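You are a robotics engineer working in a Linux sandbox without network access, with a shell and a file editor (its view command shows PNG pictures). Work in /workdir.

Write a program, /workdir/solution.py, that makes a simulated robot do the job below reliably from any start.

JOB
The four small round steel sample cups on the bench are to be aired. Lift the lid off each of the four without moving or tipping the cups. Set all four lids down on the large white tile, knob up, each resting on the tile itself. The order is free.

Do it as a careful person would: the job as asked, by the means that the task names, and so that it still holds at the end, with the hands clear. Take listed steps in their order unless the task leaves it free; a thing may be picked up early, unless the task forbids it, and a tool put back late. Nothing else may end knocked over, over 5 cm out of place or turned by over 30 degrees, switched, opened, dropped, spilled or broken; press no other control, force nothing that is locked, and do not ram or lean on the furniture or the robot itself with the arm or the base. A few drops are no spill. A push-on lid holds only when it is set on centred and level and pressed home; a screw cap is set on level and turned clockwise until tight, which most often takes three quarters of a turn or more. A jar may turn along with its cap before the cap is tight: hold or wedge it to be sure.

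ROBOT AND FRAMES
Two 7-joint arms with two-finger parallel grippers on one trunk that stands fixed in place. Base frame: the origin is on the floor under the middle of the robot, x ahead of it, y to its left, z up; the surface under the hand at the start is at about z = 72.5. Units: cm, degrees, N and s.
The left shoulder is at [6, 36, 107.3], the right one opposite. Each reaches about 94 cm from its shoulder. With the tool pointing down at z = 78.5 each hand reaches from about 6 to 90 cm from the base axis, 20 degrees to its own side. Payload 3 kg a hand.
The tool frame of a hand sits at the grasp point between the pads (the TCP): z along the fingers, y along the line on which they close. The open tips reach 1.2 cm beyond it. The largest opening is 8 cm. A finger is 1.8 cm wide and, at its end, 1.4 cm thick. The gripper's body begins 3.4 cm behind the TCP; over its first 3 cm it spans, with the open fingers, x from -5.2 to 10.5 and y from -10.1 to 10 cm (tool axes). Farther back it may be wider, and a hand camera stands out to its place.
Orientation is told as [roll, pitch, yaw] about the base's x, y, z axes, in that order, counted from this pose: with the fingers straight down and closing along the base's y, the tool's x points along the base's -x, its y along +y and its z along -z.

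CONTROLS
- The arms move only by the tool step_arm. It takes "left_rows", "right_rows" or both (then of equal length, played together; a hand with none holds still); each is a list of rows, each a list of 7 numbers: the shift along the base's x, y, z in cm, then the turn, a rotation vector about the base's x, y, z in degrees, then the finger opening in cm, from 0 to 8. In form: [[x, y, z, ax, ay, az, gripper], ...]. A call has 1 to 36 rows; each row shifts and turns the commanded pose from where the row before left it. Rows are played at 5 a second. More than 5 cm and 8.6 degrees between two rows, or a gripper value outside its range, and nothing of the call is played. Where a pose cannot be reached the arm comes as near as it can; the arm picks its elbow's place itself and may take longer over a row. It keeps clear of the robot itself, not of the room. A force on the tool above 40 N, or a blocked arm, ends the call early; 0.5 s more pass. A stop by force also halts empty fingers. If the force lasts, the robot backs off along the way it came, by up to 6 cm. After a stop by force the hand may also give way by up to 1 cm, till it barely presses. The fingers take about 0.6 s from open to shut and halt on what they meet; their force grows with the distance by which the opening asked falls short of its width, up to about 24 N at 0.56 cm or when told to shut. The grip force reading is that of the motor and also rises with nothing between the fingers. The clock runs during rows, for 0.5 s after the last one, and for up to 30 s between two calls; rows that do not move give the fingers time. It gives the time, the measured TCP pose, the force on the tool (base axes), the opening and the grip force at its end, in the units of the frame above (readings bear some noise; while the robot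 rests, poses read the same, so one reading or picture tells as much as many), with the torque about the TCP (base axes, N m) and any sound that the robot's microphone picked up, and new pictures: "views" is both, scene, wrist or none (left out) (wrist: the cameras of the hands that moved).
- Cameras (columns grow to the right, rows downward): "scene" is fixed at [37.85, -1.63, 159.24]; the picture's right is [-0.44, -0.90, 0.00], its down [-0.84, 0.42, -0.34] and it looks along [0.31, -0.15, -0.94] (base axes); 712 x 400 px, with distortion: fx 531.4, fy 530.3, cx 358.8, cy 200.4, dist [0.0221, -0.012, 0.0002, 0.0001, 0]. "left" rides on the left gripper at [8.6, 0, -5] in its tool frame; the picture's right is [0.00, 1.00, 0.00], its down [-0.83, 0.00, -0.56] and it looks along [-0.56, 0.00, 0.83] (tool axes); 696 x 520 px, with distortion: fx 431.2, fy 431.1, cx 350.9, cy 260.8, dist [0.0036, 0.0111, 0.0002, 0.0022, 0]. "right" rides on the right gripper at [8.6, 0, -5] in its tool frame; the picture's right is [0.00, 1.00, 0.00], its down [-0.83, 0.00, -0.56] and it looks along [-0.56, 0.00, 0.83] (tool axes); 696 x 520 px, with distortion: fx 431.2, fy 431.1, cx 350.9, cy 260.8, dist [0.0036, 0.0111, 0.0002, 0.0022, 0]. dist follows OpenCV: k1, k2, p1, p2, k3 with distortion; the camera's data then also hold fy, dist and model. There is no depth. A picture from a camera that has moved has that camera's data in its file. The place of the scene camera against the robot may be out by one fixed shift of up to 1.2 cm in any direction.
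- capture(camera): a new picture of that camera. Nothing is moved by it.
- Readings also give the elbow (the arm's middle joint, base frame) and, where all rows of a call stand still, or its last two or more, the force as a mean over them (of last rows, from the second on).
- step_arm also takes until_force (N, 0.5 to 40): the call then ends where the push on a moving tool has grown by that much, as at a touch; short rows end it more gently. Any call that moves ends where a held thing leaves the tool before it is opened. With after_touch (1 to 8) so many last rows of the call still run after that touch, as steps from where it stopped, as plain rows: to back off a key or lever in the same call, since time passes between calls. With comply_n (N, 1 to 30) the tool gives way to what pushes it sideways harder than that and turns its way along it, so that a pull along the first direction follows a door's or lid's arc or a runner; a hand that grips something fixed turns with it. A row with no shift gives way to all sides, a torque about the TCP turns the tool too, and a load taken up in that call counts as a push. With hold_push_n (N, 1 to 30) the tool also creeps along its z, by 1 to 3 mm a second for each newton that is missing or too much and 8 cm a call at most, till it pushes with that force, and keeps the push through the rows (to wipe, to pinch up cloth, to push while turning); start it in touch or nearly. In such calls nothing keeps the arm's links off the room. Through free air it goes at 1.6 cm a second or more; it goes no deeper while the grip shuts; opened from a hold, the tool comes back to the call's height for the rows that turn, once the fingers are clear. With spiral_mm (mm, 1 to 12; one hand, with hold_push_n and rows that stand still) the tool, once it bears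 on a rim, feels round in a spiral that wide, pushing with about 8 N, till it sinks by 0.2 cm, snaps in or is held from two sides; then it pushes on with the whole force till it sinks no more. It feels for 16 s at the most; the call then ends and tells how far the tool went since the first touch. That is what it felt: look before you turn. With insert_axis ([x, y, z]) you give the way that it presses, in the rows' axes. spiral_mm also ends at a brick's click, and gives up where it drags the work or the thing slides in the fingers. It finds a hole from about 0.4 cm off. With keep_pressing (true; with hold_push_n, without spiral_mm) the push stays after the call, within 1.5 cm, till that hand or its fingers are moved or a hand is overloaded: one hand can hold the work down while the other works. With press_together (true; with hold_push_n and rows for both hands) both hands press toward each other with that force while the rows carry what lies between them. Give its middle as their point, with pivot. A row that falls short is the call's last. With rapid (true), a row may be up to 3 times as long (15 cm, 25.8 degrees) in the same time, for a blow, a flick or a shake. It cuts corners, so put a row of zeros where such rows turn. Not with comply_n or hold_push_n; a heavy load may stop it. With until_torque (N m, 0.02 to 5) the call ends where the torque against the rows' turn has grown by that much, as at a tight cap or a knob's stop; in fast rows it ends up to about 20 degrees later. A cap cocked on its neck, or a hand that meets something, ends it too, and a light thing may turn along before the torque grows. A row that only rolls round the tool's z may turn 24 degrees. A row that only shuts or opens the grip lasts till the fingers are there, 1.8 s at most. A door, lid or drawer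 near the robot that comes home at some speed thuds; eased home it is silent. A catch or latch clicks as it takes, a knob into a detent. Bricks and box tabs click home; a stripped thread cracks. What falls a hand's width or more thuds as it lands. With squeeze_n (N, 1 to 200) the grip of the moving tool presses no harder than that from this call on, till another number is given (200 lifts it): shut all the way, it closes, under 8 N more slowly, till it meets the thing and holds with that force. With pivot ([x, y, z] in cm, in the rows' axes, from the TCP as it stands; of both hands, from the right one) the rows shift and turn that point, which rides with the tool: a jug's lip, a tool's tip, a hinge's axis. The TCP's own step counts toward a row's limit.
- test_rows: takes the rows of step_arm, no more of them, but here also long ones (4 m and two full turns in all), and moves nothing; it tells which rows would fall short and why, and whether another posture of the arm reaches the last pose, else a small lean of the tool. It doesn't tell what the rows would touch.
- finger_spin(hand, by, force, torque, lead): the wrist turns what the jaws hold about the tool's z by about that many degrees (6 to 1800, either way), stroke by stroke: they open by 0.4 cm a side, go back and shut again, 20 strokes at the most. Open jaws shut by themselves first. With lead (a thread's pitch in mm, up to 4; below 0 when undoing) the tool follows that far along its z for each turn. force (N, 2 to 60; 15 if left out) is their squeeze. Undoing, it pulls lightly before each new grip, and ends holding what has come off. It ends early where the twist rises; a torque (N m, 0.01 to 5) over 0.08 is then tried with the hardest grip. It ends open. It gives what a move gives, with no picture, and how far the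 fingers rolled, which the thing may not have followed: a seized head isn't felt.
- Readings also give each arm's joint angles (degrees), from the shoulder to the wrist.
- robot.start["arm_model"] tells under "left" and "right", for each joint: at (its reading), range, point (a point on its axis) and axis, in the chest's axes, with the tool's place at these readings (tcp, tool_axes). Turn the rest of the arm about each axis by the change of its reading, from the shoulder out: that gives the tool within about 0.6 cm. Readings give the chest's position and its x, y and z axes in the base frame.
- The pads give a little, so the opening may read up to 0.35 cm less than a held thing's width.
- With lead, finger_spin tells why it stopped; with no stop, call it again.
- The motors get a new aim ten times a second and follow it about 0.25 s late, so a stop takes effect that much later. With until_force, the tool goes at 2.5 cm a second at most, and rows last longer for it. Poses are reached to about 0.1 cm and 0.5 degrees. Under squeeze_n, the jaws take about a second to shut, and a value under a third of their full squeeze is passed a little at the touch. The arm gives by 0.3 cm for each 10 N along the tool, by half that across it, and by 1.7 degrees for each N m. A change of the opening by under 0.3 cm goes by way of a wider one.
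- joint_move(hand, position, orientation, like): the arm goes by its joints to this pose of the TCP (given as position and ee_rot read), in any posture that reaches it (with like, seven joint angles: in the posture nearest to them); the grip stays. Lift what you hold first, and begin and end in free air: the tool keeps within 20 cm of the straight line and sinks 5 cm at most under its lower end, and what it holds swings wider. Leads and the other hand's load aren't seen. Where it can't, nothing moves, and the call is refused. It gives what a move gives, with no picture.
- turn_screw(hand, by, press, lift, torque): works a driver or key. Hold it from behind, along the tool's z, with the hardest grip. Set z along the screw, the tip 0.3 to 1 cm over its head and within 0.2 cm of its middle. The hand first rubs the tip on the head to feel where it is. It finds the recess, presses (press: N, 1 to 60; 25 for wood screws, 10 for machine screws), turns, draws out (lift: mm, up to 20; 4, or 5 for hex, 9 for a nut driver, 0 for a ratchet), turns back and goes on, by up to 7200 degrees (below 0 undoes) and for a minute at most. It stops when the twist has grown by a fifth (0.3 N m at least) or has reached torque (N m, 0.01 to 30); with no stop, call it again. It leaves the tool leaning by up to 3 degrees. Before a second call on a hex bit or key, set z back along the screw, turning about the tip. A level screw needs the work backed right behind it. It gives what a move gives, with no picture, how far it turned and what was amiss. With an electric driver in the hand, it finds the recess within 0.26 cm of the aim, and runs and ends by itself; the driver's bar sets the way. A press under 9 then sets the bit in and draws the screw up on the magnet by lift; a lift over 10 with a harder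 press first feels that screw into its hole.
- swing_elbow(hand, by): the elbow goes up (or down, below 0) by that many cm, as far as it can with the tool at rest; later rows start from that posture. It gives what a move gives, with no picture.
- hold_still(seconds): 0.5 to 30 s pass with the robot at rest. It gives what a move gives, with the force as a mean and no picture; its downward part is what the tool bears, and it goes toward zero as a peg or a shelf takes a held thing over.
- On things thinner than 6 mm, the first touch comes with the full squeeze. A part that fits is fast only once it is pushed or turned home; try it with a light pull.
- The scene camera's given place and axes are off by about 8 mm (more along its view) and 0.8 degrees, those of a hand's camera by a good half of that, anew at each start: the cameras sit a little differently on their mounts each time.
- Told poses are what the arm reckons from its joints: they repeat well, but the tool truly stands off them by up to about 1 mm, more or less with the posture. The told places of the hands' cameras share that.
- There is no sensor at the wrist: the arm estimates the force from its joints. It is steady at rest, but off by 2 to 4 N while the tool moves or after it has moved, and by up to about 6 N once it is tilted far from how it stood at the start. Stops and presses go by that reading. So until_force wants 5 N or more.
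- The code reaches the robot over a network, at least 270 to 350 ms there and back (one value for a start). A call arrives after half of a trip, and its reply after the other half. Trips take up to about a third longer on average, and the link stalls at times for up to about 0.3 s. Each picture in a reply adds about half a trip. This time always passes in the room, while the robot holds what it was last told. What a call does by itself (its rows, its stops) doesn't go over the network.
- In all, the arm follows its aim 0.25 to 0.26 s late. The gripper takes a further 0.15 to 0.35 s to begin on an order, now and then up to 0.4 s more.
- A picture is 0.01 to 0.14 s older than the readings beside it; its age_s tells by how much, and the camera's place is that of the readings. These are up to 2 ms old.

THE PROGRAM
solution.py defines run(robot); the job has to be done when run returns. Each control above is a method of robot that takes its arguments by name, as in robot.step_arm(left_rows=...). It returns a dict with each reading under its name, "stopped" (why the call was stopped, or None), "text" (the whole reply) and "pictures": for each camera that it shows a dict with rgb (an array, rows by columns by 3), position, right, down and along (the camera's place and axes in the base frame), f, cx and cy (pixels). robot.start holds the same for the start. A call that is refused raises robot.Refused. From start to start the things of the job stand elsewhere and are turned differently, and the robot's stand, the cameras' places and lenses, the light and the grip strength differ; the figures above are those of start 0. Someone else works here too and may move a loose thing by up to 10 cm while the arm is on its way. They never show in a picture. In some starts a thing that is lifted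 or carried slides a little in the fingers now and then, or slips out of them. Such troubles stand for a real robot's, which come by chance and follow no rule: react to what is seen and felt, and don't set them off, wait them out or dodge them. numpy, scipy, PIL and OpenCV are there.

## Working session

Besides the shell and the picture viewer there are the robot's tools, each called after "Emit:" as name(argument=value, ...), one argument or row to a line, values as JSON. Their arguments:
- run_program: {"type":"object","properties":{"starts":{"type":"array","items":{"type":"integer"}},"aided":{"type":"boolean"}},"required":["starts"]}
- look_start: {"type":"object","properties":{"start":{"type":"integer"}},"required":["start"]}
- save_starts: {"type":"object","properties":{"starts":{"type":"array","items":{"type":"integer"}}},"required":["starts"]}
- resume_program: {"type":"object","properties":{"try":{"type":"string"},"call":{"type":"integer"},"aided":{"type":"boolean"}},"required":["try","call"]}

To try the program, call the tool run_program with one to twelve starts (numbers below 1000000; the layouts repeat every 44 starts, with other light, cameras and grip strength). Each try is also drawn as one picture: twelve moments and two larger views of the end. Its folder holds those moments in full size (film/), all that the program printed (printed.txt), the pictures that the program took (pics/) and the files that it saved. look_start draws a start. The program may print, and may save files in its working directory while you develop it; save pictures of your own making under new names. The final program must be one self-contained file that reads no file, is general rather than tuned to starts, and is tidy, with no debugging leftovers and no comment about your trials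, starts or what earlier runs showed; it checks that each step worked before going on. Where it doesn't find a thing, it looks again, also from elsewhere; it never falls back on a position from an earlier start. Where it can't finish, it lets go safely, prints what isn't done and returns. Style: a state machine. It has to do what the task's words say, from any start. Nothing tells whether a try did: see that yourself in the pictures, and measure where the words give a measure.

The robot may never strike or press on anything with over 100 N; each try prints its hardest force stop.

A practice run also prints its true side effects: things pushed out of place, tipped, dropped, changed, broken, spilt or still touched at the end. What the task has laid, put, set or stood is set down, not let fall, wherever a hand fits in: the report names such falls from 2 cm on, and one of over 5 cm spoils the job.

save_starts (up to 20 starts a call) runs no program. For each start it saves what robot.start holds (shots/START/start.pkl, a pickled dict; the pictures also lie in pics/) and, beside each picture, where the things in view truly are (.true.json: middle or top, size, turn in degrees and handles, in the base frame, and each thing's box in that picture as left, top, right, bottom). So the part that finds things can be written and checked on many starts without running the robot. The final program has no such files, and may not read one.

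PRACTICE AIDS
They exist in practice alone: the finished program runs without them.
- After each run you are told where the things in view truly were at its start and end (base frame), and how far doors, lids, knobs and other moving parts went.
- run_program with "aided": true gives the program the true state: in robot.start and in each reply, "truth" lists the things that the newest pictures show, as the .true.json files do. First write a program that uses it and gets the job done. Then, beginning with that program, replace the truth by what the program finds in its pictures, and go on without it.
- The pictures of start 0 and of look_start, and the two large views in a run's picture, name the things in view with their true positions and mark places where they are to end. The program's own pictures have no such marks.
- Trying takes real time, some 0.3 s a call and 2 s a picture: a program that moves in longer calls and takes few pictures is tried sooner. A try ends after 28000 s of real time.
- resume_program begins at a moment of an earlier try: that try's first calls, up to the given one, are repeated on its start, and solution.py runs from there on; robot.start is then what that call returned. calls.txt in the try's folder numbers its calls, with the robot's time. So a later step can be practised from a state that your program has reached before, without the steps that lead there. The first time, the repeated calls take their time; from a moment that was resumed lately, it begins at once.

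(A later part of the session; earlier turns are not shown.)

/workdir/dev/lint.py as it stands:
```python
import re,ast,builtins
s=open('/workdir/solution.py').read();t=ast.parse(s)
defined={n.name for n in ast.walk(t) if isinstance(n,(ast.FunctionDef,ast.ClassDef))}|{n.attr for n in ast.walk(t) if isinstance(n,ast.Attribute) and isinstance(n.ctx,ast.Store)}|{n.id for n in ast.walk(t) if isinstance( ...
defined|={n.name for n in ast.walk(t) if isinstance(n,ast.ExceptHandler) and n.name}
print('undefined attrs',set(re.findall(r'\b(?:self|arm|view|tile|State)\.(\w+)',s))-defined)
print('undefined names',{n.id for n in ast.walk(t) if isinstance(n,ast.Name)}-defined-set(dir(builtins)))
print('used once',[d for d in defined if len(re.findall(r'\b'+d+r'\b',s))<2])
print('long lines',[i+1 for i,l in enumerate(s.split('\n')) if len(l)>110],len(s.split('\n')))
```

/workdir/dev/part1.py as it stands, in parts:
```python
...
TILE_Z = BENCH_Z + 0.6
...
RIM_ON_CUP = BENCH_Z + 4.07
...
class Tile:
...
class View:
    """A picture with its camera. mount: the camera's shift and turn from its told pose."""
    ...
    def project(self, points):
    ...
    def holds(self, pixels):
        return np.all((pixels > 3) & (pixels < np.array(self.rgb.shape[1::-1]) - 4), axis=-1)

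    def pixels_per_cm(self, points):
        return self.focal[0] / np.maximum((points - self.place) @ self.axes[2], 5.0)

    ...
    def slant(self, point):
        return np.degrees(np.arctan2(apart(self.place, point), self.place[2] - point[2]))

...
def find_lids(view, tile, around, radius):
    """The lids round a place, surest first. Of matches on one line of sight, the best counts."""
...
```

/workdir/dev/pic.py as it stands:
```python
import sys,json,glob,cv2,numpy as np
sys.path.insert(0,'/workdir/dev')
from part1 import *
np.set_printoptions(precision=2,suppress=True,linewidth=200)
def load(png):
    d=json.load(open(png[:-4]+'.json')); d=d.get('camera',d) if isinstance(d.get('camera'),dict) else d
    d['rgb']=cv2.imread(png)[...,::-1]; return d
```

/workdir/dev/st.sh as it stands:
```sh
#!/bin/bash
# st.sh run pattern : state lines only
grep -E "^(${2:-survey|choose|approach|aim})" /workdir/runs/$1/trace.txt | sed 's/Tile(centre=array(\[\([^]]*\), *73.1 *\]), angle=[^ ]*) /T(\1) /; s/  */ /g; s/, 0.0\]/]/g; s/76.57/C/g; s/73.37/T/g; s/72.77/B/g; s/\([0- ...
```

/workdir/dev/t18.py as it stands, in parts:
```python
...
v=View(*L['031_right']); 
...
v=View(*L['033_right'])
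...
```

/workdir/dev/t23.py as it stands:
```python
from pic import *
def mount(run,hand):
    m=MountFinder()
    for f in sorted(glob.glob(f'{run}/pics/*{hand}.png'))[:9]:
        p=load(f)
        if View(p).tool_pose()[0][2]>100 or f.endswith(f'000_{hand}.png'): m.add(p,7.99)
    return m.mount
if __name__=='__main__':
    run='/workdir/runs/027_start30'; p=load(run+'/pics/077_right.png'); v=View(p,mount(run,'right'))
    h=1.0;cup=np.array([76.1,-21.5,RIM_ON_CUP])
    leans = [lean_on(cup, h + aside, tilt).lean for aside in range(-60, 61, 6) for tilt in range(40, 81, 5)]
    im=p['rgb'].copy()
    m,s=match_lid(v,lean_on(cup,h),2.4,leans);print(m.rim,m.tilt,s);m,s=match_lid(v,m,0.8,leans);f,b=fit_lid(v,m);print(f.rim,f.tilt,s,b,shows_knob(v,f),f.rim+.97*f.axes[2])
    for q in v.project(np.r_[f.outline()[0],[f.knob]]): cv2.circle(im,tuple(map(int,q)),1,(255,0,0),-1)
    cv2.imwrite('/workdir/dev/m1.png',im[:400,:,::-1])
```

Emit:
run_program(
  starts=[5,34,30,37],
  aided=true,
)

```text
start 5: the program ran to its end; ended at 252 s after 131 calls; force stops 0; side effects: none; picture: runs/028_start5/film.png
truly, at the start (base frame, cm): domed cup lid middle [65.8, 22.8, 77.6], turned -90.0 degrees; large white tile middle [50.4, 4.4, 72.8], turned 71.0 degrees; domed cup lid middle [65.9, 15.8, 77.6], turned -67.0 degrees; domed cup lid middle [66.4, 2.1, 77.6], turned -21.0 degrees; flat cup lid middle [66.5, -11.3, 77.6], turned 25.0 degrees; knobbed hole cap middle [79.8, 18.2, 95.6], turned -89.0 degrees; wide steel ring middle [79.8, 18.2, 95.0], turned -89.0 degrees; narrow steel ring middle [79.8, 18.2, 95.0], turned -89.0 degrees; bath temperature dial middle [69.5, 11.5, 81.3], turned to 0.0 degrees (shut 0.0, open 260.0); steel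 sample cup middle [65.8, 22.8, 74.6], turned -90.0 degrees; pipette plunger middle [67.8, 31.5, 73.8], slid to -0.0 (shut 0.0, open 1.2); wide steel ring middle [80.0, 6.8, 95.0], turned -89.0 degrees; narrow steel ring middle [80.0, 6.8, 95.0], turned -89.0 degrees; bath mains switch middle [69.9, -1.4, 81.3], turned to 0.0 degrees (shut 0.0, open 90.0); steel sample cup middle [66.5, -11.3, 74.6], turned 25.0 degrees; wide steel ring middle [80.2, -4.5, 95.0], turned -89.0 degrees
truly, at the end (base frame, cm): domed cup lid middle [50.6, 13.1, 74.3], turned -90.0 degrees; large white tile middle [50.4, 4.4, 72.8], turned 71.0 degrees; domed cup lid middle [46.9, 2.5, 74.3], turned -67.0 degrees; domed cup lid middle [53.5, 6.1, 74.3], turned -21.0 degrees; flat cup lid middle [49.9, -4.5, 74.3], turned -37.0 degrees; bath temperature dial middle [69.5, 11.5, 81.3], turned to 0.0 degrees (shut 0.0, open 260.0); bath mains switch middle [69.9, -1.4, 81.3], turned to 0.0 degrees (shut 0.0, open 90.0); wide steel ring middle [80.0, 6.8, 95.0], turned -89.0 degrees; narrow steel ring middle [80.0, 6.8, 95.0], turned -89.0 degrees; steel sample cup middle [66.4, 2.1, 74.6], turned -21.0 degrees; wide steel ring middle [80.2, -4.5, 95.0], turned -89.0 degrees; steel sample cup middle [65.9, 15.8, 74.6], turned -67.0 degrees; knobbed hole cap middle [79.8, 18.2, 95.6], turned -89.0 degrees; wide steel ring middle [79.8, 18.2, 95.0], turned -89.0 degrees; narrow steel ring middle [79.8, 18.2, 95.0], turned -89.0 degrees; steel sample cup middle [67.2, -11.4, 74.6], turned 29.0 degrees
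truly, parts that move: bath temperature dial turns from 0 (shut) to 260 (open) degrees: 0 at the start, 0 to 0 on the way, 0 at the end; pipette plunger slides from 0 (shut) to 12 (open) mm: -0 at the start, -0 to -0 on the way, -0 at the end; bath mains switch turns from 0 (shut) to 90 (open) degrees: 0 at the start, 0 to 0 on the way, 0 at the end; hot plate dial turns from 0 (shut) to 270 (open) degrees: 0 at the start, 0 to 0 on the way, 0 at the end
hand view 2
hand view 3
Trying again: there is no bare tile under the lid.
BACK [([0.0, -0.1, 77.6], 0), ([0.0, -0.1, 74.6], 0)]
DROP [([-4.7, -2.0, 75.4], 48), ([0.3, -0.2, 74.6], 0)]
Done: all four lids rest on the tile, knob up.

start 34: the program ran to its end; ended at 590 s after 272 calls; force stops 0; side effects: none; picture: runs/028_start34/film.png
truly, at the start (base frame, cm): domed cup lid middle [51.6, 55.6, 77.6], turned -45.0 degrees; large white tile middle [58.7, 23.2, 72.8], turned 133.0 degrees; domed cup lid middle [56.6, 50.7, 77.6], turned -22.0 degrees; domed cup lid middle [66.7, 41.4, 77.6], turned 24.0 degrees; flat cup lid middle [76.2, 32.0, 77.6], turned 70.0 degrees; steel sample cup middle [51.6, 55.6, 74.6], turned -45.0 degrees; bath temperature dial middle [62.2, 50.2, 81.3], turned to 0.0 degrees (shut 0.0, open 260.0); pipette plunger middle [46.9, 63.2, 73.8], slid to -0.0 (shut 0.0, open 1.2); narrow steel ring middle [64.8, 62.2, 95.0], turned -44.0 degrees; wide steel ring middle [64.8, 62.2, 95.0], turned -44.0 degrees; knobbed hole cap middle [64.8, 62.2, 95.6], turned -44.0 degrees; steel sample cup middle [56.6, 50.7, 74.6], turned -22.0 degrees; amber rubber tube middle [37.3, 61.4, 72.9]; pipette middle [53.6, 73.2, 73.3], turned 60.0 degrees; narrow steel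 ring middle [73.0, 54.4, 95.0], turned -44.0 degrees; wide steel ring middle [73.0, 54.4, 95.0], turned -44.0 degrees
truly, at the end (base frame, cm): domed cup lid middle [51.2, 27.6, 74.3], turned -45.0 degrees; large white tile middle [58.7, 23.2, 72.8], turned 133.0 degrees; domed cup lid middle [58.9, 19.6, 74.3], turned -22.0 degrees; domed cup lid middle [58.3, 37.2, 73.8], turned 156.0 degrees; flat cup lid middle [66.4, 18.8, 74.3], turned 69.0 degrees; bath mains switch middle [71.6, 41.4, 81.3], turned to 0.0 degrees (shut 0.0, open 90.0); bath temperature dial middle [62.2, 50.2, 81.3], turned to 0.0 degrees (shut 0.0, open 260.0); knobbed hole cap middle [73.0, 54.4, 95.6], turned -44.0 degrees; wide steel ring middle [73.0, 54.4, 95.0], turned -44.0 degrees; narrow steel ring middle [73.0, 54.4, 95.0], turned -44.0 degrees; steel sample cup middle [66.7, 41.4, 74.6], turned 24.0 degrees; knobbed hole cap middle [81.1, 46.5, 95.6], turned -44.0 degrees; wide steel ring middle [81.1, 46.5, 95.0], turned -44.0 degrees; narrow steel ring middle [81.1, 46.5, 95.0], turned -44.0 degrees; steel sample cup middle [56.6, 50.7, 74.6], turned -22.0 degrees; knobbed hole cap middle [64.8, 62.2, 95.6], turned -44.0 degrees
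truly, parts that move: bath temperature dial turns from 0 (shut) to 260 (open) degrees: 0 at the start, 0 to 0 on the way, 0 at the end; pipette plunger slides from 0 (shut) to 12 (open) mm: -0 at the start, -0 to -0 on the way, -0 at the end; bath mains switch turns from 0 (shut) to 90 (open) degrees: 0 at the start, 0 to 0 on the way, 0 at the end; hot plate dial turns from 0 (shut) to 270 (open) degrees: 0 at the start, 0 to 0 on the way, 0 at the end; vial box lid turns from 0 (shut) to 160 (open) degrees: -0 at the start, -0 to -0 on the way, -0 at the end
hand view 2
hand view 3
hand view 4
Trying again: there is no bare tile under the lid.
BACK [([-0.0, -0.1, 77.6], 0), ([-0.0, -0.1, 74.6], 0)]
DROP [([-0.0, -0.1, 74.6], 0)]
Trying again: the lid is not where it was seen.
Trying again: the lid is not where it was seen.
Trying again: the lid is not where it was seen.
Not done: 1 of the lids could not be found knob up.

start 30: the program ran to its end; ended at 969 s after 420 calls; force stops 0; side effects: none; picture: runs/028_start30/film.png
truly, at the start (base frame, cm): domed cup lid middle [75.8, 12.8, 77.6], turned -90.0 degrees; large white tile middle [60.6, -5.4, 72.8], turned 93.0 degrees; domed cup lid middle [75.9, 5.8, 77.6], turned -67.0 degrees; domed cup lid middle [76.4, -7.9, 77.6], turned -21.0 degrees; flat cup lid middle [76.5, -21.3, 77.6], turned 25.0 degrees; bath mains switch middle [79.9, -11.4, 81.3], turned to 0.0 degrees (shut 0.0, open 90.0); amber rubber tube middle [69.8, 27.1, 72.9]; steel sample cup middle [75.8, 12.8, 74.6], turned -90.0 degrees; steel sample cup middle [76.5, -21.3, 74.6], turned 25.0 degrees; knobbed hole cap middle [90.2, -14.5, 95.6], turned -89.0 degrees; wide steel ring middle [90.2, -14.5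, 95.0], turned -89.0 degrees; narrow steel ring middle [90.2, -14.5, 95.0], turned -89.0 degrees; pipette plunger middle [77.8, 21.5, 73.8], slid to -0.0 (shut 0.0, open 1.2); steel sample cup middle [75.9, 5.8, 74.6], turned -67.0 degrees; bath temperature dial middle [79.5, 1.5, 81.3], turned to 0.0 degrees (shut 0.0, open 260.0); steel sample cup middle [76.4, -7.9, 74.6], turned -21.0 degrees
truly, at the end (base frame, cm): domed cup lid middle [57.1, 2.7, 74.3], turned -91.0 degrees; large white tile middle [60.6, -5.4, 72.8], turned 93.0 degrees; domed cup lid middle [57.6, -8.4, 74.3], turned -68.0 degrees; domed cup lid middle [63.1, -13.7, 74.3], turned -20.0 degrees; flat cup lid middle [66.4, -20.7, 73.8], turned -156.0 degrees; bath mains switch middle [79.9, -11.4, 81.3], turned to 0.0 degrees (shut 0.0, open 90.0); bath temperature dial middle [79.5, 1.5, 81.3], turned to 0.0 degrees (shut 0.0, open 260.0); knobbed hole cap middle [90.0, -3.2, 95.6], turned -89.0 degrees; wide steel ring middle [90.0, -3.2, 95.0], turned -89.0 degrees; narrow steel ring middle [90.0, -3.2, 95.0], turned -89.0 degrees; steel sample cup middle [76.4, -7.9, 74.6], turned -21.0 degrees; knobbed hole cap middle [90.2, -14.5, 95.6], turned -89.0 degrees; wide steel ring middle [90.2, -14.5, 95.0], turned -89.0 degrees; narrow steel ring middle [90.2, -14.5, 95.0], turned -89.0 degrees; black vial cap middle [92.8, -10.4, 100.3], turned -60.0 degrees; steel sample cup middle [75.9, 5.8, 74.6], turned -67.0 degrees
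truly, parts that move: bath mains switch turns from 0 (shut) to 90 (open) degrees: 0 at the start, 0 to 0 on the way, 0 at the end; pipette plunger slides from 0 (shut) to 12 (open) mm: -0 at the start, -0 to -0 on the way, -0 at the end; bath temperature dial turns from 0 (shut) to 260 (open) degrees: 0 at the start, 0 to 0 on the way, 0 at the end; vial box lid turns from 0 (shut) to 160 (open) degrees: -0 at the start, -0 to -0 on the way, -0 at the end; hot plate dial turns from 0 (shut) to 270 (open) degrees: 0 at the start, 0 to 0 on the way, 0 at the end
hand view 2
hand view 3
Trying again: there is no bare tile under the lid.
BACK [([-0.1, 0.1, 77.6], 0), ([-0.1, 0.1, 74.6], 0)]
DROP [([-0.1, 0.1, 74.6], 0)]
Trying again: the lid is not under the hand.
Trying again: the lid is not where it was seen.
Trying again: the lid is not where it was seen.
Trying again: the lid is not under the hand.
Trying again: the lid is not where it was seen.
Trying again: the lid is not under the hand.
Trying again: the lid is not under the hand.
Trying again: the lid is not under the hand.
Not done: the lid at x 75, y 12 does not rest on the tile.

start 37: the program ran to its end; ended at 244 s after 129 calls; force stops 0; side effects: none; picture: runs/028_start37/film.png
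truly, at the start (base frame, cm): domed cup lid middle [65.8, 22.8, 77.6], turned -90.0 degrees; large white tile middle [50.5, -12.0, 72.8], turned -76.0 degrees; domed cup lid middle [65.9, 15.8, 77.6], turned -67.0 degrees; domed cup lid middle [66.4, 2.1, 77.6], turned -21.0 degrees; flat cup lid middle [66.5, -11.3, 77.6], turned 25.0 degrees; steel sample cup middle [66.5, -11.3, 74.6], turned 25.0 degrees; bath mains switch middle [69.9, -1.4, 81.3], turned to 0.0 degrees (shut 0.0, open 90.0); steel sample cup middle [65.8, 22.8, 74.6], turned -90.0 degrees; amber rubber tube middle [59.8, 37.1, 72.9]; bath temperature dial middle [69.5, 11.5, 81.3], turned to 0.0 degrees (shut 0.0, open 260.0); pipette plunger middle [67.8, 31.5, 73.8], slid to -0.0 (shut 0.0, open 1.2); narrow steel ring middle [80.2, -4.5, 95.0], turned -89.0 degrees; wide steel ring middle [80.2, -4.5, 95.0], turned -89.0 degrees; knobbed hole cap middle [80.2, -4.5, 95.6], turned -89.0 degrees; steel sample cup middle [65.9, 15.8, 74.6], turned -67.0 degrees; knobbed hole cap middle [79.8, 18.2, 95.6], turned -89.0 degrees
truly, at the end (base frame, cm): domed cup lid middle [46.0, -4.5, 74.3], turned -96.0 degrees; large white tile middle [50.5, -12.0, 72.8], turned -76.0 degrees; domed cup lid middle [55.2, -19.3, 74.3], turned -67.0 degrees; domed cup lid middle [49.0, -15.3, 74.3], turned -24.0 degrees; flat cup lid middle [52.5, -8.7, 74.3], turned 23.0 degrees; bath mains switch middle [69.9, -1.4, 81.3], turned to 0.0 degrees (shut 0.0, open 90.0); knobbed hole cap middle [80.2, -4.5, 95.6], turned -89.0 degrees; wide steel ring middle [80.2, -4.5, 95.0], turned -89.0 degrees; narrow steel ring middle [80.2, -4.5, 95.0], turned -89.0 degrees; steel sample cup middle [66.5, -11.3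, 74.6], turned 25.0 degrees; black vial cap middle [82.8, -0.4, 100.3], turned -60.0 degrees; steel sample cup middle [66.7, 2.3, 74.6], turned -19.0 degrees; knobbed hole cap middle [80.0, 6.8, 95.6], turned -89.0 degrees; wide steel ring middle [80.0, 6.8, 95.0], turned -89.0 degrees; narrow steel ring middle [80.0, 6.8, 95.0], turned -89.0 degrees; bath temperature dial middle [69.5, 11.5, 81.3], turned to 0.0 degrees (shut 0.0, open 260.0)
truly, parts that move: bath mains switch turns from 0 (shut) to 90 (open) degrees: 0 at the start, 0 to 0 on the way, 0 at the end; bath temperature dial turns from 0 (shut) to 260 (open) degrees: 0 at the start, 0 to 0 on the way, 0 at the end; pipette plunger slides from 0 (shut) to 12 (open) mm: -0 at the start, -0 to -0 on the way, -0 at the end; hot plate dial turns from 0 (shut) to 270 (open) degrees: 0 at the start, 0 to 0 on the way, 0 at the end; vial box lid turns from 0 (shut) to 160 (open) degrees: -0 at the start, -0 to -0 on the way, -0 at the end
hand view 2
Trying again: there is no bare tile under the lid.
BACK [([-0.0, -0.0, 77.6], 0), ([-0.0, -0.0, 74.6], 0)]
DROP [([-4.2, 2.1, 75.7], 73), ([0.0, 0.0, 74.6], 0)]
Trying again: the fingers did not shut on a knob.
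Done: all four lids rest on the tile, knob up.
```

```bash
cd /workdir && dev/st.sh 028_start30 "survey|approach|aim" | cut -c1-150 | sed -n 7,34p; cd dev; python - <<'E'
from t23 import *
import subprocess
run='/workdir/runs/028_start30'; tile=Tile(np.array([60.6,-5.4,TILE_Z]),93.); ims=[]
for hand in('left','right'):
    m=mount(run,hand)
    for f in sorted(glob.glob(f'{run}/pics/*{hand}.png')):
        if int(f.split('/')[-1][:3])<200: continue
        p=load(f);v=View(p,m); c=np.array([75.8,12.8,RIM_ON_CUP])
        if v.slant(c)>55 or not v.holds(v.project(c)): continue
        L=[l for l in find_lids(v,tile,c,2.5) if l.on_cup]
        if L:
            q=v.project(L[0].rim).astype(int); r=int(5*v.pixels_per_cm(c)); im=np.pad(p['rgb'],((r,r),(r,r),(0,0)))[q[1]:q[1]+2*r,q[0]:q[0]+2*r]
            ims.append(cv2.resize(im,(200,200),interpolation=cv2.INTER_CUBIC)); print(f[-13:],end=' ')
cv2.imwrite('m1.png',np.hstack(ims[::max(len(ims)//6,1)][:7])[...,::-1])
E
```

```text
survey => CHOOSE right T(60.3  -5.6) [[75.8 -8.2 C] [64.0 -21.0 73.1 9.7] [75.3 5.5 C] [75.2 12.4 C]] [ 76.5 -21.3 C 0. ]
approach => AIM right T(60.3  -5.6) [[75.8 -8.2 C] [75.3 5.5 C] [75.2 12.4 C]] [ 64.9 -20.5 73. 5.7]
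aim => SURVEY right T(60.3  -5.6) [[75.8 -8.2 C] [75.3 5.5 C] [75.2 12.4 C]] [ 64.3 -20.7 B 0. ]
survey => CHOOSE right T(60.2 -5.6) [[75.8 -8.2 C] [63.9 -21.1 73.2 12.8] [75.2 5.5 C] [75.1 12.4 C]] [ 64.3 -20.7 B 0. ]
approach => AIM left T(60.2 -5.6) [[75.8 -8.2 C] [63.9 -21.1 73.2 12.8] [75.1 12.4 C]] [76.1 5.6 C 0. ]
aim => GRASP left T(60.2 -5.6) [[75.8 -8.2 C] [63.9 -21.1 73.2 12.8] [75.1 12.4 C]] [76.1 5.6 C 0. ]
survey => CHOOSE left T(60.9 -5.8) [[76.8 -8.2 C] [58.0 -8.8 T] [65.8 -21.1 72.9 4.9] [76.2 12.2 C]] [76.1 5.6 C 0. ]
approach => SURVEY right T(60.9 -5.8) [[76.8 -8.2 C] [58.0 -8.8 T] [76.2 12.2 C]] [ 65.8 -21.1 72.9 4.9]
survey => SEEK_AT_CUPS right T(60.2 -5.6) [[75.7 -8.2 C] [57.2 -8.7 T] [75.2 12.4 C] [64.7 -20.9 B]] [ 65.8 -21.1 72.9 4.9]
approach => AIM left T(60.2 -5.6) [[75.7 -8.2 C] [57.2 -8.7 T] [64.7 -20.9 B]] [76.0 12.5 C 0. ]
aim => GRASP left T(60.2 -5.6) [[75.7 -8.2 C] [57.2 -8.7 T] [64.7 -20.9 B]] [76.0 12.6 C 0. ]
survey => CHOOSE left T(60.8 -5.8 ) [[76.8 -8.2 C] [58.0 -8.8 T] [57.5 2.3 T] [65.8 -21.0 72.9 3.7]] [76.0 12.6 C 0. ]
approach => SURVEY right T(60.8 -5.8 ) [[76.8 -8.2 C] [58.0 -8.8 T] [57.5 2.3 T]] [ 65.8 -21.0 72.9 3.7 ]
survey => CHOOSE right T(60.2 -5.6) [[75.7 -8.2 C] [57.2 -8.7 T] [56.8 2.3 T] [63.7 -21.1 73.4 16.2]] [ 65.8 -21.0 72.9 3.7 ]
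approach => AIM right T(60.2 -5.6) [[75.7 -8.2 C] [57.2 -8.7 T] [56.8 2.3 T]] [ 64.8 -20.5 72.9 3.9]
aim => SURVEY right T(60.2 -5.6) [[75.7 -8.2 C] [57.2 -8.7 T] [56.8 2.3 T]] [ 64.3 -20.9 B 0. ]
survey => CHOOSE right T(60.2 -5.6) [[57.3 -8.6 T] [56.8 2.5 T] [74.1 17.9 C] [76.1 -8.0 C]] [ 64.3 -20.9 B 0. ]
approach => SURVEY left T(60.2 -5.6) [[57.3 -8.6 T] [56.8 2.5 T] [76.1 -8.0 C]] [74.1 17.9 C 0. ]
survey => SEEK_AT_CUPS left T(60.9 -5.8) [[76.9 -8.3 C] [58.0 -8.8 T] [57.5 2.3 T] [65.4 -21.0 B]] [74.1 17.9 C 0. ]
approach => AIM right T(60.9 -5.8) [[58.0 -8.8 T] [57.5 2.3 T] [65.4 -21.0 B]] [76.3 -7.9 C 0. ]
aim => GRASP right T(60.9 -5.8) [[58.0 -8.8 T] [57.5 2.3 T] [65.4 -21.0 B]] [76.4 -7.9 C 0. ]
survey => SEEK_AT_CUPS right T(60.3 -5.6) [[63.3 -14.3 T] [57.3 -8.8 T] [56.8 2.2 T] [64.7 -20.6 B]] [76.4 -7.9 C 0. ]
approach => AIM left T(60.3 -5.6) [[57.3 -8.8 T] [56.8 2.2 T] [64.7 -20.6 B]] [ 63.9 -14.1 T 0. ]
aim => GRASP left T(60.3 -5.6) [[57.3 -8.8 T] [56.8 2.2 T] [64.7 -20.6 B]] [ 63.9 -14.1 T 0. ]
survey => SEEK_AT_CUPS left T(60.8 -5.7) [[63.6 -14.1 T] [58.0 -8.8 T] [57.5 2.3 T] [64.9 -21.3 73.2 12.3]] [ 63.9 -14.1 T 0. ]
approach => AIM right T(60.8 -5.7) [[63.6 -14.1 T] [58.0 -8.8 T] [57.5 2.3 T]] [ 64.9 -20.5 B 0. ]
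aim => SURVEY right T(60.8 -5.7) [[63.6 -14.1 T] [58.0 -8.8 T] [57.5 2.3 T]] [ 64.3 -20.6 B 0. ]
survey => SEEK_AT_CUPS right T(60.3  -5.6) [[62.7 -14.0 T] [57.3 -8.8 T] [56.8 2.2 T] [64.2 -21.1 73.0 7.0]] [ 64.3 -20.6 B 0. ]
473_right.png 
```

View /workdir/dev/m1.png

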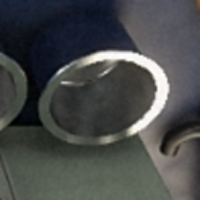

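```bash
cd /workdir && cat dev/part1.py dev/part2.py > solution.py; python dev/lint.py; python -c "import solution; print('import ok')"; cp solution.py dev/solution_v4.py; cp dev/part1.py dev/part1_v4.py; cp dev/part2.py dev/part2_v4.py; rm -rf __pycache__
```

```text
undefined attrs set()
undefined names set()
used once []
long lines [] 973
import ok
```

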